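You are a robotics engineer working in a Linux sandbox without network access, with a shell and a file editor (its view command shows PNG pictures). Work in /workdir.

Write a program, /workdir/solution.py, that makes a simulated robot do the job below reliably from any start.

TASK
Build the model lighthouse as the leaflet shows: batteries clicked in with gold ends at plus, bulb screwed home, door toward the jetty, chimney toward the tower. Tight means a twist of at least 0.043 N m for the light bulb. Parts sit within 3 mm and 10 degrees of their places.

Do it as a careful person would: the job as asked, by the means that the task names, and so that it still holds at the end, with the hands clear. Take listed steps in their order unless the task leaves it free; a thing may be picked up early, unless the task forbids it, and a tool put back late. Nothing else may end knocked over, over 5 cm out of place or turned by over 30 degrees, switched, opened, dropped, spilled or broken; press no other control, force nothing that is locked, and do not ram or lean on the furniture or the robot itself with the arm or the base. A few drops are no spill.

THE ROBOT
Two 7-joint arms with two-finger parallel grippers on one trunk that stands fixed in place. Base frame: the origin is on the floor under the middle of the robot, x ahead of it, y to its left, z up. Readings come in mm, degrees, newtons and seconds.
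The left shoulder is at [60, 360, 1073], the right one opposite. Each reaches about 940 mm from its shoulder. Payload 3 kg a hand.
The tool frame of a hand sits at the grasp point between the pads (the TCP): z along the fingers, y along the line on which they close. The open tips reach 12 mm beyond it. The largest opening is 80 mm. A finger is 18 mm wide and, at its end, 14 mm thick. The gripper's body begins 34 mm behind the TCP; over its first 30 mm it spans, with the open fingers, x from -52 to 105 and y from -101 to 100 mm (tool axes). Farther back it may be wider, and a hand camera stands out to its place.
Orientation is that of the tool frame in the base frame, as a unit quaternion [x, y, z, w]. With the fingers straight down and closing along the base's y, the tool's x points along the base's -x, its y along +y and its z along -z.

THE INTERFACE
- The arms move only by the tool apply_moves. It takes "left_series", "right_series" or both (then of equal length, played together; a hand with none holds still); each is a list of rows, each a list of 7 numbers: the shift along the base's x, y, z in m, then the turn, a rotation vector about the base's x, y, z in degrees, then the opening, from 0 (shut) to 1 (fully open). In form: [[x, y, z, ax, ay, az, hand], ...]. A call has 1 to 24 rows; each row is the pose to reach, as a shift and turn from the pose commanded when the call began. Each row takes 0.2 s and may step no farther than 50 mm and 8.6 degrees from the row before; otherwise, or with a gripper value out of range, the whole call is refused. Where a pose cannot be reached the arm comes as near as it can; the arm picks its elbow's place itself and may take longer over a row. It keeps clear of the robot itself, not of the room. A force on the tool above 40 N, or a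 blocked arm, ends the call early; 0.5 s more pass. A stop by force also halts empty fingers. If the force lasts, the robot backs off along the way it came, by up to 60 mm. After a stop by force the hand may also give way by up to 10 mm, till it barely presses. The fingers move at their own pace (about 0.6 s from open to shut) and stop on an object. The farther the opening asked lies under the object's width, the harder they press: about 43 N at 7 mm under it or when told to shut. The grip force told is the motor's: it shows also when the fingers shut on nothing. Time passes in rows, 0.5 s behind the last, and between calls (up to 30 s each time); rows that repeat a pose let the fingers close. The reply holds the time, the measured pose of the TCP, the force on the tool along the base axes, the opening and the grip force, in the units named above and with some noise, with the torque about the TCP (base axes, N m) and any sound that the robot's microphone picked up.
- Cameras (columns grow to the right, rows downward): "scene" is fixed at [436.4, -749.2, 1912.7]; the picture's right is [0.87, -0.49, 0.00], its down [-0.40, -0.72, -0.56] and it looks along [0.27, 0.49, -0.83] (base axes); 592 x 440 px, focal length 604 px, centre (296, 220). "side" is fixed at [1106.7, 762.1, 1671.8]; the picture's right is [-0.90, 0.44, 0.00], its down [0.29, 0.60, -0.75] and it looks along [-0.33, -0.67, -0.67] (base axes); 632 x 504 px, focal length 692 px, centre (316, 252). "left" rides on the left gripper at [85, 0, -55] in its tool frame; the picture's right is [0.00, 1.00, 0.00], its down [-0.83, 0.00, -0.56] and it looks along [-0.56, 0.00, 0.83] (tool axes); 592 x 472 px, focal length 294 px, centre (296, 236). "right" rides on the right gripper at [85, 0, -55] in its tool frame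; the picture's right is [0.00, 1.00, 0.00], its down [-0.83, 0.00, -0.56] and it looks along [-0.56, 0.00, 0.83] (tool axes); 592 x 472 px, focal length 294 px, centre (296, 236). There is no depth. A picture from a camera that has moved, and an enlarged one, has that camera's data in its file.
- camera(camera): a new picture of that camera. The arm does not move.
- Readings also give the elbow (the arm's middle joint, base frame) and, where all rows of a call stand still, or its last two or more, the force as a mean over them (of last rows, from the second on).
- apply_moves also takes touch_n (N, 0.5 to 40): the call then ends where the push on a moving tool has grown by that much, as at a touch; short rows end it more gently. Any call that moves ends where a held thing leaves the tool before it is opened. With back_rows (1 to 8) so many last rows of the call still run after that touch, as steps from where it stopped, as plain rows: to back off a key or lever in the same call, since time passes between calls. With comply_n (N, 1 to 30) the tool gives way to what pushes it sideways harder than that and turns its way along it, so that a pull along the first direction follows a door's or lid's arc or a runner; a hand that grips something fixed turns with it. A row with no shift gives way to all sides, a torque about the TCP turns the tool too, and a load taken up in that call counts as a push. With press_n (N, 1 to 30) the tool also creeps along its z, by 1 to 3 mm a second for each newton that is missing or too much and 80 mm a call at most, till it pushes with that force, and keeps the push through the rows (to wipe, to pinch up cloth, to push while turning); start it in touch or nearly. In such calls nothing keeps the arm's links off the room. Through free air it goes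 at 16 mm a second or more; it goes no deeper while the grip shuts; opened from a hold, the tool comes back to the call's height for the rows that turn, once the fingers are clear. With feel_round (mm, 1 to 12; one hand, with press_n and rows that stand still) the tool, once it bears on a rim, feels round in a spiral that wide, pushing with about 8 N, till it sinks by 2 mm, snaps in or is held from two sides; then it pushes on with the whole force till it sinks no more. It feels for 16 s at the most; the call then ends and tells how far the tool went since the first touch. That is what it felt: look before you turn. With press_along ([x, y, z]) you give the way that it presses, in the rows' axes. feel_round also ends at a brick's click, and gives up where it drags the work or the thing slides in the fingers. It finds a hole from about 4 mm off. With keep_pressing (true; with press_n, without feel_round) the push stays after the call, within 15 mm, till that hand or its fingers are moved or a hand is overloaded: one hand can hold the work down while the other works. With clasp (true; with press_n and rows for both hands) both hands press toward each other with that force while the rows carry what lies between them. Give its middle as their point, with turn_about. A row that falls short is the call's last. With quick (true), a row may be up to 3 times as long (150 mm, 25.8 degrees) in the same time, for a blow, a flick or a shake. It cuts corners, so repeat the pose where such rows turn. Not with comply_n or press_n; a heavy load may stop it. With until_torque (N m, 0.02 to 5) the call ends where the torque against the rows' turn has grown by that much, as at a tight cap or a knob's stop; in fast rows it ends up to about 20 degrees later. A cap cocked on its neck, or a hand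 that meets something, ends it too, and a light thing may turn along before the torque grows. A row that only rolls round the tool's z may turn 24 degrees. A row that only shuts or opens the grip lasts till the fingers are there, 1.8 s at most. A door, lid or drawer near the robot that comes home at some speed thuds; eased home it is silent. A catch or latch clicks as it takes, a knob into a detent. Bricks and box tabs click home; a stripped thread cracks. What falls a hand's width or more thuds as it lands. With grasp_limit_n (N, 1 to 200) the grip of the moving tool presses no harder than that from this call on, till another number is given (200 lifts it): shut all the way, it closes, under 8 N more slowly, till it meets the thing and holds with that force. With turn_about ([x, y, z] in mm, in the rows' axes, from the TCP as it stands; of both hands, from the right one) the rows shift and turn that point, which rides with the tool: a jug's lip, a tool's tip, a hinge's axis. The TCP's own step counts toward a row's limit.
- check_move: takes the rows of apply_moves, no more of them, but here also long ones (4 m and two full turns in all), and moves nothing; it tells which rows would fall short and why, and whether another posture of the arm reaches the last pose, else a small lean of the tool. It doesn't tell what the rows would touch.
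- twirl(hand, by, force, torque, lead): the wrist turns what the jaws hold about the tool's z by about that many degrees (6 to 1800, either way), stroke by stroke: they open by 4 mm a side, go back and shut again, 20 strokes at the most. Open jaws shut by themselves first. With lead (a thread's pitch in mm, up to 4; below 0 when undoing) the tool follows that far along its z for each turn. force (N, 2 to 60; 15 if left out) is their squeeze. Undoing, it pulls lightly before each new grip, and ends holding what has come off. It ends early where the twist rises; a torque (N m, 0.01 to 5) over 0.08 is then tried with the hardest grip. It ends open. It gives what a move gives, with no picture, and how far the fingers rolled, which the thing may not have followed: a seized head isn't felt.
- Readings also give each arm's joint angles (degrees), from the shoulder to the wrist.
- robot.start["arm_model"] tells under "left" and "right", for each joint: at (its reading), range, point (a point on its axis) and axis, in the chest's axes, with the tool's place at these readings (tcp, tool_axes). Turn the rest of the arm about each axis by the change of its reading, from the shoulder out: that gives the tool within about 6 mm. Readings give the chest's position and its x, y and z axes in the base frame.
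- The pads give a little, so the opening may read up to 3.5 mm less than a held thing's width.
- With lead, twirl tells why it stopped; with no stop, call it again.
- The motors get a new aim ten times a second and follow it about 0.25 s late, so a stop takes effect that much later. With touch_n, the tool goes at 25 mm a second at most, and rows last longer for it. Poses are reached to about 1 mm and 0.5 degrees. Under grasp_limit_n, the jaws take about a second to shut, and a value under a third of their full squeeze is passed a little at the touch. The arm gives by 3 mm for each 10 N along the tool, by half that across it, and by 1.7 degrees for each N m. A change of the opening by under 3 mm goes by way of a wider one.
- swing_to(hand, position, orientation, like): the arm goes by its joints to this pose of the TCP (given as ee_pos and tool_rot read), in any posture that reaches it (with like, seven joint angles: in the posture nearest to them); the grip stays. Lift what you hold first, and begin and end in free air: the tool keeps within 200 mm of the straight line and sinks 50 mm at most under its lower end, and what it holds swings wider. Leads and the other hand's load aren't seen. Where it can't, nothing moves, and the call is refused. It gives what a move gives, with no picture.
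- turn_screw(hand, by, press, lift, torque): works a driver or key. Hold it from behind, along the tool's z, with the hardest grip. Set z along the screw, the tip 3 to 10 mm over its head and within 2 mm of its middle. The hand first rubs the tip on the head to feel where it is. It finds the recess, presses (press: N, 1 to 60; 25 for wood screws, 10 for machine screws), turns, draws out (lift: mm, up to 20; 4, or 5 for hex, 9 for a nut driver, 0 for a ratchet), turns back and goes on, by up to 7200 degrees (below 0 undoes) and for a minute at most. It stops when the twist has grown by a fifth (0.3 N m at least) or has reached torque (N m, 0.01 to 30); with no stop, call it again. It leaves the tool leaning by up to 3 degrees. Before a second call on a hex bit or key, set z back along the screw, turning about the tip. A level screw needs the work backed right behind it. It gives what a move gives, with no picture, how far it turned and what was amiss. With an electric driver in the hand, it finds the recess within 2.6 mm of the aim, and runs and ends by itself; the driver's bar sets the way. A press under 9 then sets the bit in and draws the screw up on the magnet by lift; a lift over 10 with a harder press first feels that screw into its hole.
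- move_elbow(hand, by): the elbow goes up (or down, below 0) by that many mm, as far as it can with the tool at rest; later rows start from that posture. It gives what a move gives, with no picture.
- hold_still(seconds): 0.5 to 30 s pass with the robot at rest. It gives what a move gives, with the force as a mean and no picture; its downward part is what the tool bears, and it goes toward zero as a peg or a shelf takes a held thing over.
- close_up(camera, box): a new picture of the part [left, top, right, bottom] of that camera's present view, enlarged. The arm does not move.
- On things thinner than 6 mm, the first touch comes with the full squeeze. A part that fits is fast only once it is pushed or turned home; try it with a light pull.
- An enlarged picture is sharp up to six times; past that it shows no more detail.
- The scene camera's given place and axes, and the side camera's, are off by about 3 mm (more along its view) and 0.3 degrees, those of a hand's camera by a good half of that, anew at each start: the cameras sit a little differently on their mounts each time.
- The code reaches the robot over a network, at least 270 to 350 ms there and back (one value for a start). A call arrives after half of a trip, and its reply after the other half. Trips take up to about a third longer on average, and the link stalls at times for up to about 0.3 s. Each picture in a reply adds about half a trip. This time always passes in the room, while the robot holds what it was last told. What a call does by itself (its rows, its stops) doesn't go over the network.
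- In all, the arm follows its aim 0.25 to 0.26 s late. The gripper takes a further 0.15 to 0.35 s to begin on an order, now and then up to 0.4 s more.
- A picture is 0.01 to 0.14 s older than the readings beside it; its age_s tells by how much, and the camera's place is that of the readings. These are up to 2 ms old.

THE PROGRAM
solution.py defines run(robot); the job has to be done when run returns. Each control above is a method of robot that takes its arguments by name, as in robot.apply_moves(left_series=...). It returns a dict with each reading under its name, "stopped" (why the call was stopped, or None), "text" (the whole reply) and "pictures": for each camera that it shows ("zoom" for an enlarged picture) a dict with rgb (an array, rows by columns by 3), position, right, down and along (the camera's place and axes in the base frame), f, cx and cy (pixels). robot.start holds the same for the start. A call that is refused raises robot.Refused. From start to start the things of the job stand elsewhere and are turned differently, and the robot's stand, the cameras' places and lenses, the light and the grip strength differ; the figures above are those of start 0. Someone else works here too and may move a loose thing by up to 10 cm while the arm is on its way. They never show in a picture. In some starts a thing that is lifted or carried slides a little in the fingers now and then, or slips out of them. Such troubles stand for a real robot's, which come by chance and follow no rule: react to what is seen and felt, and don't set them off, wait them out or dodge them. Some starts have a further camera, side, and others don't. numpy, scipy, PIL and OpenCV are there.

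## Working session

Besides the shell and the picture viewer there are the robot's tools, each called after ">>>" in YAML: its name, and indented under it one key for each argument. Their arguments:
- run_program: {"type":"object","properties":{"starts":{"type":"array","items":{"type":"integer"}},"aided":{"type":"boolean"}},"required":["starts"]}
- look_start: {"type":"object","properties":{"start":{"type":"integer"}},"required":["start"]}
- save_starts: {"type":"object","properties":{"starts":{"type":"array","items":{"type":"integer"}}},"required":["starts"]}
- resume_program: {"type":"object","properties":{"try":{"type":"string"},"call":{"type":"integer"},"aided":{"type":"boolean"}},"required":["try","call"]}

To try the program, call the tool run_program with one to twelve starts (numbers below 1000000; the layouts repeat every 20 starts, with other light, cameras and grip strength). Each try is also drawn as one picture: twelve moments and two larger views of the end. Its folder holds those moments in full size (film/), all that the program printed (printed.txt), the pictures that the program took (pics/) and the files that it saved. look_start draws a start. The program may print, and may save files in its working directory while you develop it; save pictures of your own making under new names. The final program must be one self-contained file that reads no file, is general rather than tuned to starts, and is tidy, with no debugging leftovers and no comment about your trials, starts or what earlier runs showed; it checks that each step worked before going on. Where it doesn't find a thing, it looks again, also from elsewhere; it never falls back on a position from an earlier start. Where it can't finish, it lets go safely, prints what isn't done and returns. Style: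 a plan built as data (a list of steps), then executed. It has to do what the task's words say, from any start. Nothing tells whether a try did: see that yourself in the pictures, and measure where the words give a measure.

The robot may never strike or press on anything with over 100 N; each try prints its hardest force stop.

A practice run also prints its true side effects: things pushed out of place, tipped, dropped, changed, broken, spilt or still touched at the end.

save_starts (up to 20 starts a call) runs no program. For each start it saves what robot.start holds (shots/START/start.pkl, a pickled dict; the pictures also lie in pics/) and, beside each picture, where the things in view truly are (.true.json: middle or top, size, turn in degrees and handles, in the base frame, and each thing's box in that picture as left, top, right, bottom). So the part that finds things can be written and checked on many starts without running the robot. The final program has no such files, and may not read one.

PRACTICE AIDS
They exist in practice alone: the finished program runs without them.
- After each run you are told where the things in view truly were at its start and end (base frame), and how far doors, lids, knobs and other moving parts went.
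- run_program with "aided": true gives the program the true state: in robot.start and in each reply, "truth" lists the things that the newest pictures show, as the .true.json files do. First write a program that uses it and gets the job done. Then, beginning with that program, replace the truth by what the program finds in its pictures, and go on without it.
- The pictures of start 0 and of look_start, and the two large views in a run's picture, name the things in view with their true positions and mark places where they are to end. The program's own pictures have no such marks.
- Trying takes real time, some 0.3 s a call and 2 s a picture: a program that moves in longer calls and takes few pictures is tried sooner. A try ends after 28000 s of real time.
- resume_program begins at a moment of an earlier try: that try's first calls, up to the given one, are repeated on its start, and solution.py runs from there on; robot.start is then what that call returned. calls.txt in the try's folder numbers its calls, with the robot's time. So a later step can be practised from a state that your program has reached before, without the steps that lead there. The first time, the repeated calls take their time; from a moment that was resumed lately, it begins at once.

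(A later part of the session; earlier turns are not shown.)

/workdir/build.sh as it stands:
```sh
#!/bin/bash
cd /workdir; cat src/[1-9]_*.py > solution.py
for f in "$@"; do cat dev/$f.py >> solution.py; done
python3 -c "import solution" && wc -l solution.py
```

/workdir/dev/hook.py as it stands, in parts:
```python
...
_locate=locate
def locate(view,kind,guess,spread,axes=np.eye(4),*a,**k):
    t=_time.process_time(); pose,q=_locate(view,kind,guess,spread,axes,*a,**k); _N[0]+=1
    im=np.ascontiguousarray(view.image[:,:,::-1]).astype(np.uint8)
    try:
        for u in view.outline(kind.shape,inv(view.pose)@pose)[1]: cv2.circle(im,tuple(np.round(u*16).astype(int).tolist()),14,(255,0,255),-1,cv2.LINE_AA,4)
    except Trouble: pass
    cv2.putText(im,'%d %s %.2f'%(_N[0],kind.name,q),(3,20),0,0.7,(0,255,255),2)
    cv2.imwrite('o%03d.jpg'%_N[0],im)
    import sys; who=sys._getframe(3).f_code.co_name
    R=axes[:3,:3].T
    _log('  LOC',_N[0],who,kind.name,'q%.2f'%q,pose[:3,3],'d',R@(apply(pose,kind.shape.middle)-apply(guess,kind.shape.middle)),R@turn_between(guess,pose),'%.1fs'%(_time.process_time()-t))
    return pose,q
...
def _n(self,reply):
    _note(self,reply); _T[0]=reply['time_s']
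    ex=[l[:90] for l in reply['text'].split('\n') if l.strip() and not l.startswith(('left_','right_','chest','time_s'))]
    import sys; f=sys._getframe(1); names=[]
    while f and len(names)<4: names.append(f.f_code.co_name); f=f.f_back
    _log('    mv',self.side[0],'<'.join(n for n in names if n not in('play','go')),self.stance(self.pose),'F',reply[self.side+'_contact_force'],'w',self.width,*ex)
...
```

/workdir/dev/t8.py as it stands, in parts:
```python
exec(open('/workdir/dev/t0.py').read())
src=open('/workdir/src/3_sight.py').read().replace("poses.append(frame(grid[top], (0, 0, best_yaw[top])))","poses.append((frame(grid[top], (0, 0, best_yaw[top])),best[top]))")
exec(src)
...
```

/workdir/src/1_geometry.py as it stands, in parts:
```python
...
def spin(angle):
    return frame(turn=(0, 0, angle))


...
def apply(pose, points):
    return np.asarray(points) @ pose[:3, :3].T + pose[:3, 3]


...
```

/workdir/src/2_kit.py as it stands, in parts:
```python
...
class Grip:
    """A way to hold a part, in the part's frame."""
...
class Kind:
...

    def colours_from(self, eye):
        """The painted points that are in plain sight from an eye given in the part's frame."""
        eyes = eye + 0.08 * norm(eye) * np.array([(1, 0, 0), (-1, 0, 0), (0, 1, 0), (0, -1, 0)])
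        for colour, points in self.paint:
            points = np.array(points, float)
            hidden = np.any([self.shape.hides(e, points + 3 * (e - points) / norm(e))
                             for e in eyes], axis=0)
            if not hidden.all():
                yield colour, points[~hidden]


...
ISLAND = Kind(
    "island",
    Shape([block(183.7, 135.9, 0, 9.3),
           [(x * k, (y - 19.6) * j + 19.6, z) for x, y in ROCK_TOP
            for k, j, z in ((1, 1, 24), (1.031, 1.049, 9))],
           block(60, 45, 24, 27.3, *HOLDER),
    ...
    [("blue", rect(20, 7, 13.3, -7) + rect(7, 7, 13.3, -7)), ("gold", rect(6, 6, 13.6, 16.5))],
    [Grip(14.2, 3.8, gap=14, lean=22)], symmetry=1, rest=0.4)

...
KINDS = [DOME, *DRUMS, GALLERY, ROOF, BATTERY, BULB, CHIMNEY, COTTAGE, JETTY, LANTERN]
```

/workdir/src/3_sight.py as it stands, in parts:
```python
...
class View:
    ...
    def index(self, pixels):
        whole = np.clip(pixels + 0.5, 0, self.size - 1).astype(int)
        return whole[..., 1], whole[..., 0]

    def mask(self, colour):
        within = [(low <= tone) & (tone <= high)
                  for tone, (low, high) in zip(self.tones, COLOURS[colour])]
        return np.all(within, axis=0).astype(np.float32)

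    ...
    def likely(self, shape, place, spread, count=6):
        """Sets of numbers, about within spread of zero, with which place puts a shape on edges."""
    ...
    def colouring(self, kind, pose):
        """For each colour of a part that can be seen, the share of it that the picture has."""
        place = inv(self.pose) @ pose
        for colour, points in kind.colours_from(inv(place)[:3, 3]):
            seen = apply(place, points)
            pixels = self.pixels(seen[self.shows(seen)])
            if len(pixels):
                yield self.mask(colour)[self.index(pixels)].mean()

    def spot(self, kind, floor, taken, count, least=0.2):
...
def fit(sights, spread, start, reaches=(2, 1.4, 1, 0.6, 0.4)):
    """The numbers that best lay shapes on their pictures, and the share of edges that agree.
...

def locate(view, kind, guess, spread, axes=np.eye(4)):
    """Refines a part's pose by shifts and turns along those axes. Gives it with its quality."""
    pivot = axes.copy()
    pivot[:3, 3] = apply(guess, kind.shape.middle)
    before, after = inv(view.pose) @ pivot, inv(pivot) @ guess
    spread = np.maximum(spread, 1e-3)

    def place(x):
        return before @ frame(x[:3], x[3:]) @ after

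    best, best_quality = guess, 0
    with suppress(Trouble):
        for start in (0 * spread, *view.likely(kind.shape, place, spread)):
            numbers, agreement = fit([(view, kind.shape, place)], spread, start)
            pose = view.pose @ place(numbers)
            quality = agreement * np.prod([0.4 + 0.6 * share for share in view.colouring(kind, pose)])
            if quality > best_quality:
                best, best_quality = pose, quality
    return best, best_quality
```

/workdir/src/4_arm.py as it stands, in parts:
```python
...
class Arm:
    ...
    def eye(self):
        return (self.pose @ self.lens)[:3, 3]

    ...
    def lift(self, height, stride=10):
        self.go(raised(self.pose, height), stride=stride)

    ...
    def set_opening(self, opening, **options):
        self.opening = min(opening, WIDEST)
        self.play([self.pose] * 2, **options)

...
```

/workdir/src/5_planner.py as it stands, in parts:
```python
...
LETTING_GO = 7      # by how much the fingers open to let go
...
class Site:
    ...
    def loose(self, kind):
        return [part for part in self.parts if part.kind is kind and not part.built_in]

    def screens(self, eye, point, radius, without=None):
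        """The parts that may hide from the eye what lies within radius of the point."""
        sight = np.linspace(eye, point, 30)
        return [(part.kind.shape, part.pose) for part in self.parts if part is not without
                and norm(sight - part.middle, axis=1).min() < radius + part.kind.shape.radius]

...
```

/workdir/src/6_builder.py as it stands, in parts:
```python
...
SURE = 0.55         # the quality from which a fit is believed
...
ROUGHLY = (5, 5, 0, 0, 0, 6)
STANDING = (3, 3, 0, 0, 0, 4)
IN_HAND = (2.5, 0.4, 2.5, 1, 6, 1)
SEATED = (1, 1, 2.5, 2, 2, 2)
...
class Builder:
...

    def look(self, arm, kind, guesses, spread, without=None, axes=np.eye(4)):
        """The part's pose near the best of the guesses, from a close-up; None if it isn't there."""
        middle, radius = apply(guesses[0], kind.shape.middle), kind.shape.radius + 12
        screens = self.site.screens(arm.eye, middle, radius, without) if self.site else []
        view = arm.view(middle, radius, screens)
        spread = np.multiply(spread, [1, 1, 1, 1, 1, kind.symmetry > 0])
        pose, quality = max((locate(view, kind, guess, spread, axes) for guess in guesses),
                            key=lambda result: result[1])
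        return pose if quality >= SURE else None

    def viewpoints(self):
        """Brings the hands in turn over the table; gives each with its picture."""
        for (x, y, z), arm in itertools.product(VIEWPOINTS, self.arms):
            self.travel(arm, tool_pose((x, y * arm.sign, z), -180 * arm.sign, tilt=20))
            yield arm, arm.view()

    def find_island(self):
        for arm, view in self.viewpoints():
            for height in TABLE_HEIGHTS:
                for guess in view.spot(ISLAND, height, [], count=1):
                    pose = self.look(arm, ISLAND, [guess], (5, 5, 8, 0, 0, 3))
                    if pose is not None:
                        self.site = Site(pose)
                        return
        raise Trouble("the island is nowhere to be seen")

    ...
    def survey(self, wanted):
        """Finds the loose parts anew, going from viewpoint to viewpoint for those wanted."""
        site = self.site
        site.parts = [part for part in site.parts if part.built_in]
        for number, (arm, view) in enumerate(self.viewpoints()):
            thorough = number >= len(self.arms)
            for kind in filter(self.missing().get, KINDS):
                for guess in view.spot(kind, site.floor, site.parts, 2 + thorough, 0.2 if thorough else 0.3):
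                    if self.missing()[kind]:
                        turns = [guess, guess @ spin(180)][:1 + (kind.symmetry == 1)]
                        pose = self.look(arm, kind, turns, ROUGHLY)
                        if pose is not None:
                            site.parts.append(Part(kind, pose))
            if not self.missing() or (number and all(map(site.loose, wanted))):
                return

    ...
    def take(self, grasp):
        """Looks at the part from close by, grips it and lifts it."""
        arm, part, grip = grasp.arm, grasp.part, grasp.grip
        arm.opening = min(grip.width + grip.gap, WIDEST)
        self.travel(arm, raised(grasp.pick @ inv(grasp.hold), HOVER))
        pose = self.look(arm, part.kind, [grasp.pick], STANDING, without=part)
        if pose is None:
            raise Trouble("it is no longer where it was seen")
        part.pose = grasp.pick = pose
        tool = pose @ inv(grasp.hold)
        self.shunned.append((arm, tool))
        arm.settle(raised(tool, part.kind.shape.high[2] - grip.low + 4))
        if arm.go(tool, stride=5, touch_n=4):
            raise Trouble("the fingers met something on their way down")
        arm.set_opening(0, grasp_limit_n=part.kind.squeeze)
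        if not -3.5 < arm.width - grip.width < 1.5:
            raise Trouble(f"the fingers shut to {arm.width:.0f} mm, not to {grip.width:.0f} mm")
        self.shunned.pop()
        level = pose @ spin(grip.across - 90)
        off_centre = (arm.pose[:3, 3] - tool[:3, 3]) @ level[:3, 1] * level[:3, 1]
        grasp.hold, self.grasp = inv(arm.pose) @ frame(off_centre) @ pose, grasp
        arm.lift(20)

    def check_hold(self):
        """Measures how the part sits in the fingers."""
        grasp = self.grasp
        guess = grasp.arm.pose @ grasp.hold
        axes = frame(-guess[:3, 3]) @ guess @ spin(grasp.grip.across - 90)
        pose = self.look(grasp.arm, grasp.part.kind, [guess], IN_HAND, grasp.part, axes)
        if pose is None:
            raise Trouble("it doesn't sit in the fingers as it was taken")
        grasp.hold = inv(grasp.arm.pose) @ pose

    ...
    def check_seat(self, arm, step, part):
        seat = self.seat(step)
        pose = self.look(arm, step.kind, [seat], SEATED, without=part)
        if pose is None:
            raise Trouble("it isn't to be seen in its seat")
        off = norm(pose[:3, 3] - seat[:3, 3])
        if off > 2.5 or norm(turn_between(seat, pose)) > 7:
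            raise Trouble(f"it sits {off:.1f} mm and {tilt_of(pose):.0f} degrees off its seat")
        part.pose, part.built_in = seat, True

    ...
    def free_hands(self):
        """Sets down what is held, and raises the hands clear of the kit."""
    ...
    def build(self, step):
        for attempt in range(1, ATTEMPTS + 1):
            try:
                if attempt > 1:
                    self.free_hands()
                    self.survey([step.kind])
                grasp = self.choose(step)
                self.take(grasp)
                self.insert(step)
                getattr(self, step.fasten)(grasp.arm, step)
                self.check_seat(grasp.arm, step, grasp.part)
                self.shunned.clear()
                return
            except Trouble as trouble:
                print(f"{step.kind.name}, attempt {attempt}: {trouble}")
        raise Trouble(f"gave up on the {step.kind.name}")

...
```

>>> run_program:
  starts: [0,1]
  aided: true

```text
start 0: the program ran to its end; ended at 1043 s after 499 calls; force stops 0; side effects: none; picture: runs/014_start0/film.png
truly, at the start (base frame, mm): cottage middle [845.0, -290.0, 764.0], turned -90.0 degrees; cottage roof middle [755.0, -292.0, 768.0], turned -90.0 degrees; chimney middle [687.0, -355.0, 761.0], turned -90.0 degrees; jetty middle [683.0, -280.0, 754.0], turned -90.0 degrees; widest tower drum middle [850.0, 95.0, 760.0], turned -90.0 degrees; wide tower drum middle [760.0, 30.0, 760.0], turned -90.0 degrees; middling tower drum middle [825.0, 170.0, 760.0], turned -90.0 degrees; narrow tower drum middle [760.0, 108.0, 760.0], turned -90.0 degrees; narrowest tower drum middle [747.0, 175.0, 760.0], turned -90.0 degrees; gallery middle [850.0, 8.0, 755.0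], turned -90.0 degrees; lantern middle [840.0, -390.0, 765.0], turned -90.0 degrees; lantern dome middle [765.0, -392.0, 766.0], turned -90.0 degrees; battery middle [690.0, 130.0, 756.0], turned -90.0 degrees; battery middle [690.0, 40.0, 756.0], turned -90.0 degrees; light bulb middle [695.0, -415.0, 766.0], turned -90.0 degrees; orange t-shirt middle [717.0, 315.0, 765.0]
truly, at the end (base frame, mm): cottage middle [760.0, -162.0, 788.0], turned -90.0 degrees; cottage roof middle [761.0, -163.0, 818.0], turned -90.0 degrees; chimney middle [694.0, -348.0, 761.0], turned -92.0 degrees; jetty middle [692.0, -155.0, 763.0], turned -90.0 degrees; widest tower drum middle [850.0, 95.0, 760.0], turned -90.0 degrees; wide tower drum middle [760.0, 30.0, 760.0], turned -90.0 degrees; middling tower drum middle [825.0, 170.0, 760.0], turned -90.0 degrees; narrow tower drum middle [760.0, 108.0, 760.0], turned -90.0 degrees; narrowest tower drum middle [747.0, 175.0, 760.0], turned -90.0 degrees; gallery middle [850.0, 8.0, 755.0], turned -90.0 degrees; lantern middle [840.0, -390.0, 765.0], turned -90.0 degrees; lantern dome middle [765.0, -392.0, 766.0], turned -90.0 degrees; battery middle [748.0, -162.0, 782.0], turned -90.0 degrees; battery middle [772.0, -162.0, 782.0], turned -91.0 degrees; light bulb middle [695.0, -415.0, 766.0], turned -90.0 degrees; teal t-shirt middle [698.0, -555.0, 762.0]
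165s battery, attempt 1: the fingers shut to 19 mm, not to 14 mm
276s battery, attempt 1: the fingers shut to 19 mm, not to 14 mm
343s battery, attempt 2: the fingers shut to 19 mm, not to 14 mm
406s battery, attempt 3: the fingers shut to 19 mm, not to 14 mm
474s battery, attempt 4: the fingers shut to 19 mm, not to 14 mm
695s chimney, attempt 1: it doesn't sit in the fingers as it was taken
756s chimney, attempt 2: it doesn't sit in the fingers as it was taken
820s chimney, attempt 3: it doesn't sit in the fingers as it was taken
888s chimney, attempt 4: it doesn't sit in the fingers as it was taken
956s chimney, attempt 5: it doesn't sit in the fingers as it was taken
1024s chimney, attempt 6: it doesn't sit in the fingers as it was taken
1024s Stopped: gave up on the chimney
1043s Not done: chimney, widest drum, wide drum, middling drum, narrow drum, narrowest drum, gallery, bulb, lantern, dome

start 1: the program ran to its end; ended at 720 s after 351 calls; force stops 0; side effects: none; picture: runs/014_start1/film.png
truly, at the start (base frame, mm): cottage middle [845.0, -290.0, 764.0], turned -90.0 degrees; cottage roof middle [755.0, -292.0, 768.0], turned -90.0 degrees; chimney middle [687.0, -355.0, 761.0], turned -90.0 degrees; jetty middle [683.0, -280.0, 754.0], turned -90.0 degrees; widest tower drum middle [850.0, 95.0, 760.0], turned -90.0 degrees; wide tower drum middle [760.0, 30.0, 760.0], turned -90.0 degrees; middling tower drum middle [825.0, 170.0, 760.0], turned -90.0 degrees; narrow tower drum middle [760.0, 108.0, 760.0], turned -90.0 degrees; narrowest tower drum middle [747.0, 175.0, 760.0], turned -90.0 degrees; gallery middle [850.0, 8.0, 755.0], turned -90.0 degrees; lantern middle [840.0, -390.0, 765.0], turned -90.0 degrees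; lantern dome middle [765.0, -392.0, 766.0], turned -90.0 degrees; battery middle [690.0, 130.0, 756.0], turned -90.0 degrees; battery middle [690.0, 40.0, 756.0], turned -90.0 degrees; light bulb middle [695.0, -415.0, 766.0], turned -90.0 degrees; orange t-shirt middle [717.0, 315.0, 765.0]
truly, at the end (base frame, mm): cottage middle [760.0, -162.0, 788.0], turned -90.0 degrees; cottage roof middle [760.0, -162.0, 818.0], turned -90.0 degrees; chimney middle [687.0, -355.0, 761.0], turned -92.0 degrees; jetty middle [691.0, -156.0, 763.0], turned -90.0 degrees; widest tower drum middle [849.0, 95.0, 760.0], turned -90.0 degrees; wide tower drum middle [760.0, 30.0, 760.0], turned -90.0 degrees; middling tower drum middle [825.0, 170.0, 760.0], turned -90.0 degrees; narrow tower drum middle [760.0, 108.0, 760.0], turned -90.0 degrees; narrowest tower drum middle [747.0, 175.0, 760.0], turned -90.0 degrees; gallery middle [850.0, 8.0, 755.0], turned -90.0 degrees; lantern middle [840.0, -390.0, 765.0], turned -90.0 degrees; lantern dome middle [765.0, -392.0, 766.0], turned -90.0 degrees; battery middle [749.0, -163.0, 782.0], turned -90.0 degrees; battery middle [773.0, -162.0, 782.0], turned -90.0 degrees; light bulb middle [695.0, -415.0, 766.0], turned -90.0 degrees; teal t-shirt middle [698.0, -555.0, 762.0]
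178s battery, attempt 1: the fingers shut to 19 mm, not to 14 mm
372s chimney, attempt 1: it is nowhere to be seen
430s chimney, attempt 2: it doesn't sit in the fingers as it was taken
497s chimney, attempt 3: it doesn't sit in the fingers as it was taken
566s chimney, attempt 4: it doesn't sit in the fingers as it was taken
634s chimney, attempt 5: it doesn't sit in the fingers as it was taken
702s chimney, attempt 6: it doesn't sit in the fingers as it was taken
702s Stopped: gave up on the chimney
720s Not done: chimney, widest drum, wide drum, middling drum, narrow drum, narrowest drum, gallery, bulb, lantern, dome
```

```bash
cd /workdir && cat > lg.sh <<'E'
#!/bin/bash
# lg.sh RUN START [from-regex] [n lines] : condensed log
f=$(ls -d /workdir/runs/$(printf %03d $1)_start$2)/log.txt
grep -v -E 'mv . (move|settle)' $f | sed -e 's/the force on the tool changed by.*/TOUCH/' -e 's/stopped in row [0-9]* ([a-z]* hand): //' | awk -v r="${3:-.}" 'f||$0~r{f=1;print}' | head -${4:-100} | cut -c1-190
E
chmod +x lg.sh; ./lg.sh 14 0 . 400 | grep -v TRUE | head -75; tail -1 runs/014_start0/log.txt
```

```text
0/0     mv r __init__<__init__<run<run [ 488.6 -257.5 1032.3    0.     0.     0. ] F [1.0, 0.2, -0.3] w 79.7
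0/0     mv l __init__<__init__<run<run [ 508.   208.1 1069.6   -0.1    0.     0. ] F [-0.4, 0.4, -0.1] w 79.9
11/5   LOC 1 find_island island q0.52 [ 740.8 -120.1  746.5] d [-0.9  0.7 -3.5] [-0.  -0.   0.1] 0.5s
11/6   LOC 2 find_island island q0.54 [ 740.7 -120.   746.1] d [ 4.  -9.2 26.1] [-0. -0.  4.] 0.5s
11/7   LOC 3 find_island island q0.30 [ 740.5 -122.6  751.6] d [ -1.2   3.2 -28.4] [-0. -0. -2.] 0.6s
11/8   LOC 4 find_island island q0.18 [ 739.8 -114.   701.8] d [ 8.   1.8 11.8] [-0.  -0.  -0.6] 0.6s
27/12   LOC 5 find_island island q0.29 [ 725.9 -158.5  687.9] d [ -3.2 -12.9  -2.1] [-0. -0. -2.] 0.5s
39/16   LOC 6 find_island island q0.60 [ 740.8 -120.4  747.3] d [-1.3  9.2 -2.7] [ 0. -0. -0.] 0.5s
62/26 CAL right [ 740.2 -120.5  747.8] -90.12 [ 86.2   0.5 -55.3]
94/39 CAL left [ 740.3 -120.6  747.5] -89.96 [ 85.2  -1.5 -54.3]
108/44   LOC 7 survey dome q0.91 [ 764.8 -392.2  747.5] d [-0.4 -2.   0. ] [-0.  0. -0.] 0.2s
108/45   LOC 8 survey widest drum q1.00 [850.8  94.3 747.5] d [-0.5  0.5 -0. ] [ 0. -0.  0.] 0.2s
108/46   LOC 9 survey wide drum q0.95 [760.7  29.5 747.5] d [-0.5 -0.2  0. ] [0. 0. 0.] 0.2s
108/47   LOC 10 survey narrow drum q0.97 [760.9 107.4 747.5] d [-0.4 -0.3  0. ] [0. 0. 0.] 0.2s
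108/48   LOC 11 survey gallery q0.92 [850.7   7.3 747.5] d [ 3.4  5.6 -0. ] [-0. -0.  0.] 0.2s
108/49   LOC 12 survey roof q0.82 [ 755.1 -292.5  747.5] d [ 0.9 -1.2 -0. ] [ 0.  -0.   1.3] 0.2s
108/49   LOC 13 survey roof q0.30 [ 755.1 -292.5  747.5] d [ 0.9 -1.2 -0. ] [ 0.  -0.   1.2] 0.3s
108/50   LOC 14 survey battery q0.85 [690.9 130.3 747.9] d [-0.3 -1.4 -0. ] [-0.   0.   2.3] 0.2s
108/50   LOC 15 survey battery q0.24 [690.9 130.8 747.9] d [-0.4 -0.9 -0. ] [-0.   0.   2.3] 0.2s
108/51   LOC 16 survey battery q0.85 [690.8  40.1 747.9] d [-0.5 -1.6 -0. ] [ 0.  -0.   2.4] 0.2s
108/51   LOC 17 survey battery q0.23 [690.8  40.6 747.9] d [-0.5 -1.1 -0. ] [0.  0.  2.4] 0.2s
108/52   LOC 18 survey bulb q0.85 [ 694.8 -415.4  750.5] d [ 1.6  0.9 -0. ] [ 0.  0. -0.] 0.1s
108/53   LOC 19 survey chimney q0.92 [ 686.9 -355.5  747.5] d [-0.4  0.8 -0. ] [-0.   0.  -0.5] 0.2s
108/54   LOC 20 survey cottage q0.83 [ 845.1 -290.7  747.5] d [-2.2 -2.4  0. ] [-0.  -0.   1.4] 0.4s
108/54   LOC 21 survey cottage q0.33 [ 845.1 -290.7  747.5] d [-2.2 -2.4  0. ] [-0.  -0.   1.3] 0.3s
108/55   LOC 22 survey jetty q0.87 [ 683.1 -280.4  747.5] d [-0.2  1.9 -0. ] [-0.   0.   3.1] 0.3s
108/56   LOC 23 survey lantern q0.73 [ 839.9 -390.8  747.5] d [ 0.7 -0.6  0. ] [-0.  0.  0.] 0.2s
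138/60   LOC 24 survey middling drum q0.96 [825.4 169.6 747.5] d [-1.2  0.8 -0. ] [-0. -0.  0.] 0.2s
138/61   LOC 25 survey narrowest drum q0.99 [747.5 174.6 747.5] d [-1.1 -0.2 -0. ] [-0.  0. -0.] 0.2s
138/61 PLAN battery right 14.2 cost 4.2 rise 7.3 [690.8  40.1 763.7  89.8   0.    0. ] [ 772.4 -162.6  790.5   90.    -0.    -0. ]
154/65   LOC 26 take battery q0.90 [690.1  40.2 747.9] d [-0.6  0.1  0. ] [0.  0.  0.3] 0.2s
162/70     mv r take<build [690.   40.2 763.8  90.2  -0.1  -0.1] F [0.0, 0.7, 0.6] w 28.1 right joints allow a turn about the tool's z of: [200.0, -160.0]
165/71     mv r set_opening<take<build [690.   40.2 763.9  90.1  -0.1  -0.1] F [0.2, -0.3, -0.5] w 18.7 right joints allow a turn about the tool's z of: [200.0, -160.0]
165/71 PRINT battery, attempt 1: the fingers shut to 19 mm, not to 14 mm
166/72     mv r set_opening<free_hands<build [690.   40.2 764.   90.1  -0.1  -0.1] F [-0.9, 0.3, -0.3] w 25.4 right joints allow a turn about the tool's z of: [200.0, -160.0]
168/73     mv r lift<free_hands [691.9  40.7 793.7  90.1  -0.1  -0.1] F [0.6, -0.2, -0.9] w 25.4 right joints allow a turn about the tool's z of: [200.0, -160.0]
173/76   LOC 27 survey dome q0.90 [ 764.7 -392.4  747.5] d [-0.8 -1.3  0. ] [-0.  0. -0.] 0.2s
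173/77   LOC 28 survey widest drum q1.00 [850.9  94.3 747.5] d [-0.6 -0.6 -0. ] [ 0. -0.  0.] 0.2s
173/78   LOC 29 survey wide drum q0.95 [760.7  29.5 747.5] d [-0.8 -1.3  0. ] [ 0. -0.  0.] 0.2s
173/79   LOC 30 survey narrow drum q0.97 [760.9 107.5 747.5] d [-0.6  0.6  0. ] [0. 0. 0.] 0.2s
173/80   LOC 31 survey gallery q0.91 [850.7   7.3 747.5] d [3.2 6.4 0. ] [ 0. -0. -0.] 0.3s
173/81   LOC 32 survey roof q0.83 [ 755.  -292.6  747.5] d [-0.5 -0.5 -0. ] [ 0.   0.  -4.1] 0.2s
173/81   LOC 33 survey roof q0.30 [ 755.  -292.6  747.5] d [-0.6 -0.5 -0. ] [ 0.  -0.  -4.1] 0.2s
173/82   LOC 34 survey battery q0.87 [690.7  40.3 747.9] d [ 1.2 -0.5 -0. ] [ 0.  -0.   2.3] 0.2s
173/82   LOC 35 survey battery q0.25 [690.7  40.8 747.9] d [ 1.1 -0.  -0. ] [ 0.  -0.   2.3] 0.2s
173/83   LOC 36 survey battery q0.86 [690.8 130.6 747.9] d [-0.7 -0.2 -0. ] [-0.   0.   2.3] 0.2s
173/83   LOC 37 survey battery q0.24 [690.8 131.1 747.9] d [-0.7  0.3 -0. ] [-0.   0.   2.3] 0.2s
173/84   LOC 38 survey bulb q0.85 [ 694.7 -415.5  750.5] d [-0.8 -0.4  0. ] [ 0. -0. -0.] 0.1s
173/85   LOC 39 survey chimney q0.92 [ 686.7 -355.7  747.5] d [-0.8 -0.5 -0. ] [-0.   0.  -0.4] 0.1s
173/86   LOC 40 survey cottage q0.84 [ 845.  -290.9  747.5] d [-0.5 -1.7  0. ] [-0.  -0.   1.3] 0.3s
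173/86   LOC 41 survey cottage q0.33 [ 845.  -290.9  747.5] d [-0.5 -1.7  0. ] [-0.  -0.   1.3] 0.3s
173/87   LOC 42 survey jetty q0.89 [ 683.  -280.4  747.5] d [-0.6  0.7 -0. ] [-0.   0.  -3.4] 0.2s
173/88   LOC 43 survey lantern q0.73 [ 839.8 -391.   747.5] d [0.3 0.1 0. ] [ 0. -0. -0.] 0.2s
202/92   LOC 44 survey middling drum q0.96 [825.5 169.6 747.5] d [-1.   0.9 -0. ] [-0. -0.  0.] 0.2s
202/93   LOC 45 survey narrowest drum q0.98 [747.7 174.6 747.5] d [-0.9 -0.1 -0. ] [-0.  0. -0.] 0.2s
202/93 PLAN battery right 14.2 cost 7.2 rise 7.3 [690.7  40.3 763.7  89.7   0.    0. ] [ 772.4 -162.6  790.5   90.    -0.    -0. ]
217/97   LOC 46 take battery q0.94 [690.2  40.3 747.9] d [-0.5 -0.1  0. ] [0.  0.  0.1] 0.2s
229/104     mv r take<build [689.2  39.9 764.6  89.9  -0.3  -0. ] F [-0.5, -0.5, 0.6] w 27.9 right joints allow a turn about the tool's z of: [200.0, -160.0]
232/105     mv r set_opening<take<build [689.9  40.3 764.7  89.9  -0.2  -0.1] F [0.4, 0.0, -0.2] w 13.0 right joints allow a turn about the tool's z of: [200.0, -160.0]
234/106     mv r lift<take [690.6  40.9 784.4  89.9  -0.2  -0.1] F [-0.3, -0.2, -0.4] w 13.0 right joints allow a turn about the tool's z of: [200.0, -160.0]
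238/108   LOC 47 check_hold battery q0.87 [ 771.1 -163.1  801.9] d [-0.1  0.1  0.8] [-0.   0.3  0.1] 0.2s
244/111     mv r insert<build [ 772.9 -162.8  798.2   90.    -0.4    0.4] F [-0.4, 0.4, 0.1] w 13.0 right joints allow a turn about the tool's z of: [220.0, -150.0]
246/112     mv r set_opening<let_go<click_in [ 772.9 -162.7  798.3   90.    -0.4    0.4] F [0.3, -0.6, 0.1] w 21.2 right joints allow a turn about the tool's z of: [220.0, -150.0]
248/113     mv r lift<let_go [ 772.5 -163.5  842.2   90.    -0.4    0.4] F [0.7, 1.1, 0.6] w 21.2 right joints allow a turn about the tool's z of: [220.0, -150.0]
254/116     mv r click_in<build [ 774.2 -163.7  801.2   90.    -0.2   -0.2] F [-0.7, -0.2, 5.4] w 0.3 right joints allow a turn about the tool's z of: [220.0, -150.0] heard: snap
256/117     mv r lift<click_in [ 770.4 -164.1  841.2   90.    -0.    -0.2] F [0.0, -0.5, 0.1] w 0.3 right joints allow a turn about the tool's z of: [220.0, -150.0]
256/118   LOC 48 check_seat battery q0.63 [ 772.2 -162.5  775.5] d [-0.2  0.   0.8] [ 0.1 -0.  -0.8] 0.3s
256/118 PLAN battery right 14.2 cost 11.1 rise 10.8 [690.8 129.1 765.6  89.7   0.  -15. ] [ 748.4 -164.2  792.4   90.    -0.   -15. ]
262/120   LOC 49 take battery q0.91 [689.9 130.6 747.9] d [-0.9 -0.   0. ] [0.  0.  0.5] 0.2s
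274/127     mv r take<build [690.6 129.1 765.7  90.5  -0.1 -15.3] F [-0.1, -0.6, 0.7] w 28.2 right joints allow a turn about the tool's z of: [190.0, -160.0]
276/128     mv r set_opening<take<build [690.3 129.2 765.7  90.4  -0.1 -15.3] F [0.2, -0.5, -0.1] w 18.9 right joints allow a turn about the tool's z of: [190.0, -160.0]
276/128 PRINT battery, attempt 1: the fingers shut to 19 mm, not to 14 mm
279/129     mv r set_opening<free_hands<build [690.3 129.2 765.7  90.4  -0.1 -15.3] F [-0.3, -0.5, -1.1] w 25.6 right joints allow a turn about the tool's z of: [190.0, -160.0]
281/130     mv r lift<free_hands [689.9 128.  796.1  90.5  -0.1 -15.3] F [0.3, -0.6, -0.3] w 25.6 right joints allow a turn about the tool's z of: [190.0, -160.0]
286/133   LOC 50 survey dome q0.91 [ 764.8 -392.3  747.5] d [ 0.  -0.6  0. ] [-0.  0. -0.] 0.2s
1043/499 cpu 139
```

```bash
cd /workdir && sed -i "s/'chest','time_s'))\]/'chest','time_s','left joints','right joints'))]/" dev/hook.py && sed -i "s/-e 's\/the force/-e 's\/[a-z]* joints allow.*\\\\]\/\/' -e 's\/the force/" lg.sh && ./lg.sh 14 0 'attempt 4: the fing' 400 | grep -v -E 'survey' | head -75
```

```text
474/224 PRINT battery, attempt 4: the fingers shut to 19 mm, not to 14 mm
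476/225     mv r set_opening<free_hands<build [691.6 128.3 765.5  89.5   0.5 -15. ] F [-0.5, -0.8, 0.6] w 25.7 
478/226     mv r lift<free_hands [692.1 128.2 796.1  89.5   0.5 -15. ] F [-0.2, -0.4, 0.2] w 25.7 
515/245 PLAN battery right 14.2 cost 23.2 rise 10.8 [691.1 129.4 765.6  89.7   0.  -15. ] [ 748.4 -164.2  792.4   90.    -0.   -15. ]
531/249   LOC 121 take battery q0.89 [690.2 130.6 747.9] d [-0.9 -0.3  0. ] [0.  0.  0.4] 0.2s
544/256     mv r take<build [691.3 129.1 766.   90.6  -0.2 -14.7] F [-0.2, -0.4, -0.5] w 28.0 
546/257     mv r set_opening<take<build [690.8 129.4 766.4  90.4  -0.1 -14.5] F [0.1, 0.2, 0.3] w 13.3 
548/258     mv r lift<take [691.8 129.9 785.2  90.5  -0.1 -14.7] F [0.2, 0.3, -0.1] w 13.3 
553/260   TRUE battery [748.0, -163.0, 810.0] -90.0 0
553/260   LOC 122 check_hold battery q0.71 [ 748.  -161.9  802. ] d [0.1 0.1 0.7] [-0.  -0.   0.1] 0.3s
557/262     mv r insert<build [ 748.2 -164.1  803.3   90.1   -0.5  -14.5] F [-0.6, -0.6, -0.1] w 13.3 
559/263     mv r set_opening<let_go<click_in [ 748.3 -164.   803.3   90.    -0.3  -14. ] F [-1.1, -0.2, -0.3] w 21.2 
561/264     mv r lift<let_go [ 747.8 -164.4  848.    90.    -0.3  -14. ] F [0.9, 0.1, -0.5] w 21.2 
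573/271     mv r click_in<build [ 751.  -163.1  801.1   90.    -0.3   -0.3] F [0.4, 0.1, 0.6] w 0.0  heard: snap TOUCH
575/272     mv r lift<click_in [ 752.  -162.6  845.6   90.    -0.3   -0.3] F [-1.0, -0.6, -0.3] w 0.0 
575/273   TRUE battery [748.0, -162.0, 782.0] -90.0 29
575/273   LOC 123 check_seat battery q0.75 [ 748.4 -162.7  775.1] d [-0.  -0.1  0.4] [ 0.2  0.  -0.3] 0.3s
575/273 PLAN jetty right 74 cost 4.0 rise 0.0 [ 682.9 -280.2  762.5   -0.3   -0.     0. ] [ 691.4 -155.6  771.5    0.     0.    -0. ]
581/275   LOC 124 take jetty q0.83 [ 683.2 -280.3  747.5] d [ 0.3 -0.2 -0. ] [-0.  0. -0.] 0.3s
589/279     mv r take<build [ 682.3 -279.7  763.6   -0.5    0.1   -0.2] F [0.0, -0.7, 0.5] w 79.9 
591/280     mv r set_opening<take<build [ 682.3 -279.7  763.4   -0.5    0.1   -0.2] F [-0.1, -0.2, 1.0] w 73.5 
593/281     mv r lift<take [ 681.  -279.9  783.    -0.5    0.1   -0.2] F [0.0, -0.2, -0.7] w 73.5 
596/283   TRUE jetty [692.0, -155.0, 788.0] -90.0 0
596/283   LOC 125 check_hold jetty q0.97 [ 691.3 -154.8  781.4] d [-0.3 -0.   0.2] [ 0.   0.3 -0. ] 0.2s
606/289     mv r insert<build [ 691.1 -155.2  772.4    0.1    0.1   -0.5] F [0.2, 0.2, 1.5] w 73.5  TOUCH
608/290     mv r set_opening<let_go<leave [ 691.1 -155.3  772.4    0.1    0.1   -0.5] F [-0.7, 0.1, 0.5] w 79.6 
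610/291     mv r lift<let_go [ 690.6 -156.5  818.1    0.1    0.1   -0.5] F [-0.8, 0.6, 0.9] w 79.6 
610/292   TRUE jetty [692.0, -155.0, 763.0] -90.0 0
610/292   LOC 126 check_seat jetty q0.98 [ 691.6 -155.4  756.7] d [0.  0.2 0.3] [ 0.  -1.5  0.1] 0.2s
610/292 PLAN cottage right 56 cost 5.1 rise 0.0 [ 844.9 -290.6  773.5   89.8   -0.     0. ] [ 760.4 -162.6  797.5   90.    -0.    -0. ]
616/294   TRUE lighthouse board [765.0, -120.0, 750.0] -90.0 0
616/294   LOC 127 take cottage q0.73 [ 845.2 -290.3  747.5] d [0.2 0.3 0. ] [-0.  0. -0.] 0.3s
622/296     mv r take<build [ 845.1 -291.   774.3   89.8   -0.2   -0. ] F [-0.6, 0.0, -0.2] w 73.1 
624/297     mv r set_opening<take<build [ 845.1 -291.   774.4   89.8   -0.2   -0. ] F [0.4, 0.5, -0.7] w 55.9 
626/298     mv r lift<take [ 845.5 -291.6  794.2   89.8   -0.2   -0. ] F [-0.4, -0.1, -0.5] w 55.9 
629/300   TRUE cottage [760.0, -162.0, 817.0] -90.0 0
629/300   LOC 128 check_hold cottage q0.71 [ 759.9 -162.7  800.7] d [0.3 0.1 0.3] [ 0.2 -0.1 -0.1] 0.4s
634/302     mv r insert<build [ 760.1 -163.   798.2   90.3   -0.1    0.1] F [-0.3, -0.1, 0.5] w 55.9  TOUCH
636/303     mv r set_opening<let_go<leave [ 760.1 -163.   798.2   90.3   -0.1    0.1] F [0.4, 0.3, -0.7] w 62.6 
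638/304     mv r lift<let_go [ 760.8 -161.2  843.6   90.3   -0.1    0.1] F [-0.2, 0.5, -0.2] w 62.6 
638/305   TRUE cottage [760.0, -162.0, 788.0] -90.0 0
638/305   LOC 129 check_seat cottage q0.79 [ 760.3 -162.6  772. ] d [-0.1  0.   0.5] [-0.2 -0.3  0.1] 0.4s
638/305 PLAN roof right 58 cost 4.0 rise 0.0 [ 754.9 -292.4  767.    89.9    0.     0. ] [ 760.4 -162.6  817.    90.    -0.    -0. ]
642/307   LOC 130 take roof q0.95 [ 755.  -292.5  747.5] d [ 0.1 -0.1 -0. ] [0.  0.  0.1] 0.3s
649/310     mv r take<build [ 757.1 -291.7  765.7   89.8    0.     0. ] F [0.3, -0.1, 0.1] w 73.7 
652/311     mv r set_opening<take<build [ 757.1 -291.8  765.7   89.8    0.     0. ] F [-0.6, 0.4, 0.2] w 57.8 
654/312     mv r lift<take [ 756.7 -291.7  786.    89.8    0.     0. ] F [-0.5, -0.1, -0.8] w 57.8 
656/314   TRUE cottage roof [760.0, -162.0, 839.0] -90.0 0
656/314   LOC 131 check_hold roof q0.93 [ 760.2 -162.5  818.5] d [-0.2  0.1 -0.4] [ 0.1 -0.1 -0.2] 0.3s
664/318     mv r insert<build [ 760.6 -162.3  815.9   90.3   -0.2    0. ] F [-0.7, 0.1, 1.7] w 57.8 
666/319     mv r set_opening<let_go<leave [ 760.6 -162.3  815.4   89.8    0.2   -0.1] F [0.1, 0.2, -0.3] w 64.4 
668/320     mv r lift<let_go [ 760.6 -162.2  860.6   89.8    0.2   -0.1] F [-0.6, -0.1, -0.4] w 64.4 
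668/321   TRUE cottage roof [761.0, -163.0, 818.0] -90.0 0
668/321   LOC 132 check_seat roof q0.96 [ 760.9 -162.5  797.1] d [ 0.5  0.2 -0.4] [-0.1 -0.1 -0.2] 0.3s
668/321 PLAN chimney right 14 cost 1.0 rise 0.0 [ 686.6 -355.4  768.5   89.5    0.     0. ] [ 760.4 -144.6  848.5   90.    -0.    -0. ]
676/323   LOC 133 take chimney q0.91 [ 687.2 -355.4  747.5] d [ 0.5 -0.  -0. ] [-0.  -0.   0.4] 0.2s
687/328     mv r take<build [ 687.8 -354.7  768.8   90.1   -0.1   -0.1] F [-1.0, 0.4, 0.1] w 29.8 
690/329     mv r set_opening<take<build [ 687.8 -354.8  768.9   90.1   -0.1   -0.1] F [-0.6, -0.7, 1.0] w 14.0 
692/330     mv r lift<take [ 687.7 -355.6  790.    90.1   -0.1   -0.1] F [-0.5, 0.1, -0.5] w 14.0 
695/332   TRUE chimney [762.0, -146.0, 865.0] -90.0 0
695/332   LOC 134 check_hold chimney q0.37 [ 762.  -145.6  850.9] d [ 0.3 -0.1 -0.1] [0.  0.4 0. ] 0.2s
695/332 PRINT chimney, attempt 1: it doesn't sit in the fingers as it was taken
703/334     mv r put_back<free_hands [ 687.9 -353.4  768.8   90.1   -0.1   -0.1] F [0.9, 0.1, -0.6] w 14.0  TOUCH
704/335     mv r set_opening<let_go<put_back [ 688.  -353.3  768.7   90.1   -0.1   -0.1] F [-0.4, -0.8, 0.7] w 20.8 
707/336     mv r lift<let_go [ 689.  -354.5  815.    90.1   -0.1   -0.1] F [0.1, 0.5, -0.3] w 20.8 
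709/337     mv r lift<free_hands [ 688.7 -353.1  845.6   90.1   -0.1   -0.1] F [0.3, -0.9, -0.8] w 20.8 
713/339   TRUE chimney [688.0, -354.0, 761.0] -90.0 0
730/351 PLAN chimney right 14 cost 1.0 rise 0.0 [ 688.1 -354.2  768.5   89.6    0.     0. ] [ 760.4 -144.6  848.5   90.    -0.    -0. ]
743/354   LOC 144 take chimney q0.90 [ 688.2 -353.7  747.5] d [0.1 0.5 0. ] [-0.  -0.   0.2] 0.2s
748/356     mv r take<build [ 687.  -353.   767.8   89.9   -0.1    0.1] F [0.1, -0.6, -0.4] w 29.9 
750/357     mv r set_opening<take<build [ 687.1 -353.   768.    89.9   -0.1    0.1] F [-0.1, 0.3, -0.2] w 14.0 
752/358     mv r lift<take [ 687.4 -354.3  787.3   89.9   -0.1    0.1] F [0.9, 0.3, -0.8] w 14.0 
756/360   TRUE chimney [760.0, -143.0, 866.0] -90.0 1
756/360   LOC 145 check_hold chimney q0.37 [ 760.1 -142.4  852. ] d [ 0.2 -0.  -0.1] [ 0.1  0.3 -0. ] 0.2s
756/360 PRINT chimney, attempt 2: it doesn't sit in the fingers as it was taken
```

```bash
cd /workdir && python3 - <<'E'
def sub(p,*pairs):
    s=open(p).read()
    for a,b in pairs:
        assert a in s,a
        s=s.replace(a,b)
    open(p,'w').write(s)
open('dev/sub.py','w').write('''def sub(p,*pairs):
    p='/workdir/'+p; s=open(p).read()
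    for a,b in pairs:
        assert s.count(a)==1,(s.count(a),a)
        s=s.replace(a,b)
    open(p,'w').write(s)
''')
sub('src/2_kit.py',("Grip(14.2, 3.8,","Grip(14.2, 5,"))
s=open('src/3_sight.py').read()
old=s[s.index("    best, best_quality = guess, 0"):]
sub('src/3_sight.py',(old,'''    try:
        fits = [fit([(view, shape, place)], spread, start)
                for start in (0 * spread, *view.likely(shape, place, spread))]
    except Trouble:
        return guess, 0
    numbers, agreement = max(fits, key=lambda result: result[1])
    return view.pose @ place(numbers), agreement


'''),("def locate(view, kind, guess","def locate(view, shape, guess"),("apply(guess, kind.shape.middle)","apply(guess, shape.middle)"),
("Refines a part's pose by shifts and turns along those axes. Gives it with its quality.","Refines a pose by shifts and turns along those axes. Gives it and the edges' agreement."),
('''        """For each colour of a part that can be seen, the share of it that the picture has."""
        place = inv(self.pose) @ pose
''','''        """How well the picture has the colours of a part in that pose, from 0 to 1."""
        place, merit = inv(self.pose) @ pose, 1
'''),("                yield self.mask(colour)[self.index(pixels)].mean()\n","                merit *= 0.4 + 0.6 * self.mask(colour)[self.index(pixels)].mean()\n        return merit\n"))
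s=open('src/6_builder.py').read()
old=s[s.index("    def look("):s.index("    def viewpoints")]
sub('src/6_builder.py',(old,'''    def close_up(self, arm, kind, pose, without=None):
        middle, radius = apply(pose, kind.shape.middle), kind.shape.radius + 12
        return arm.view(middle, radius, self.site.screens(arm.eye, middle, radius, without))

    def look(self, arm, part, guess, spread, axes=np.eye(4)):
        """A known part's pose near the guess, from a close-up; None if it isn't there."""
        view = self.close_up(arm, part.kind, guess, without=part)
        pose, agreement = locate(view, part.kind.shape, guess, part.kind.freedom(spread), axes)
        return pose if agreement >= SURE else None

    def identify(self, arm, kind, guess):
        """The pose of a part of that kind near the guess, if its edges and colours are there."""
        view = self.close_up(arm, kind, guess)
        turns = [guess, guess @ spin(180)] if kind.symmetry == 1 else [guess]
        fits = [locate(view, kind.shape, turn, kind.freedom(ROUGHLY)) for turn in turns]
        qualities = [agreement * view.colouring(kind, pose) for pose, agreement in fits]
        return fits[np.argmax(qualities)][0] if max(qualities) >= SURE else None

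'''),
('''                    pose = self.look(arm, ISLAND, [guess], (5, 5, 8, 0, 0, 3))
                    if pose is not None:
''','''                    close = arm.view(apply(guess, (0, 0, 42)), 130)
                    pose, agreement = locate(close, ISLAND.shape, guess, (5, 5, 8, 0, 0, 3))
                    if agreement > 0.48:
'''),
('''                        turns = [guess, guess @ spin(180)][:1 + (kind.symmetry == 1)]
                        pose = self.look(arm, kind, turns, ROUGHLY)
''','''                        pose = self.identify(arm, kind, guess)
'''),
('''        pose = self.look(arm, part.kind, [grasp.pick], STANDING, without=part)
        if pose is None:
''','''        pose = self.look(arm, part, grasp.pick, STANDING)
        if pose is None:
            self.site.parts.remove(part)
'''),
('''        arm.set_opening(0, grasp_limit_n=part.kind.squeeze)
        if not''','''        arm.set_opening(0, grasp_limit_n=part.kind.squeeze)
        if arm.width > grip.width + 1.5:
            arm.set_opening(arm.width + LETTING_GO)
            arm.lift(1.5)
            arm.set_opening(0)
        if not'''),
("self.look(grasp.arm, grasp.part.kind, [guess], IN_HAND, grasp.part, axes)","self.look(grasp.arm, grasp.part, guess, IN_HAND, axes)"),
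("self.look(arm, step.kind, [seat], SEATED, without=part)","self.look(arm, part, seat, SEATED)"),
('''                    self.free_hands()
                    self.survey([step.kind])
''','''                    self.free_hands()
                if attempt > 2 or not self.site.loose(step.kind):
                    self.survey([step.kind])
'''))
sub('src/2_kit.py',('''    def colours_from(self''','''    def freedom(self, spread):
        """The spread of a pose, without the turn about z if the part is round."""
        return np.multiply(spread, [1, 1, 1, 1, 1, self.symmetry > 0])

    def colours_from(self'''))
sub('dev/hook.py',("def locate(view,kind,guess,spread,axes=np.eye(4),*a,**k):\n    t=_time.process_time(); pose,q=_locate(view,kind,guess","def locate(view,shape,guess,spread,axes=np.eye(4),*a,**k):\n    kind=[x for x in KINDS+[ISLAND] if x.shape is shape][0]\n    t=_time.process_time(); pose,q=_locate(view,shape,guess"),
("who=sys._getframe(3).f_code.co_name","who=sys._getframe(2).f_code.co_name"),("'q%.2f'%q,","'q%.2f c%.2f'%(q,view.colouring(kind,pose)),"))
E
./build.sh hook
```

```text
1183 solution.py
```

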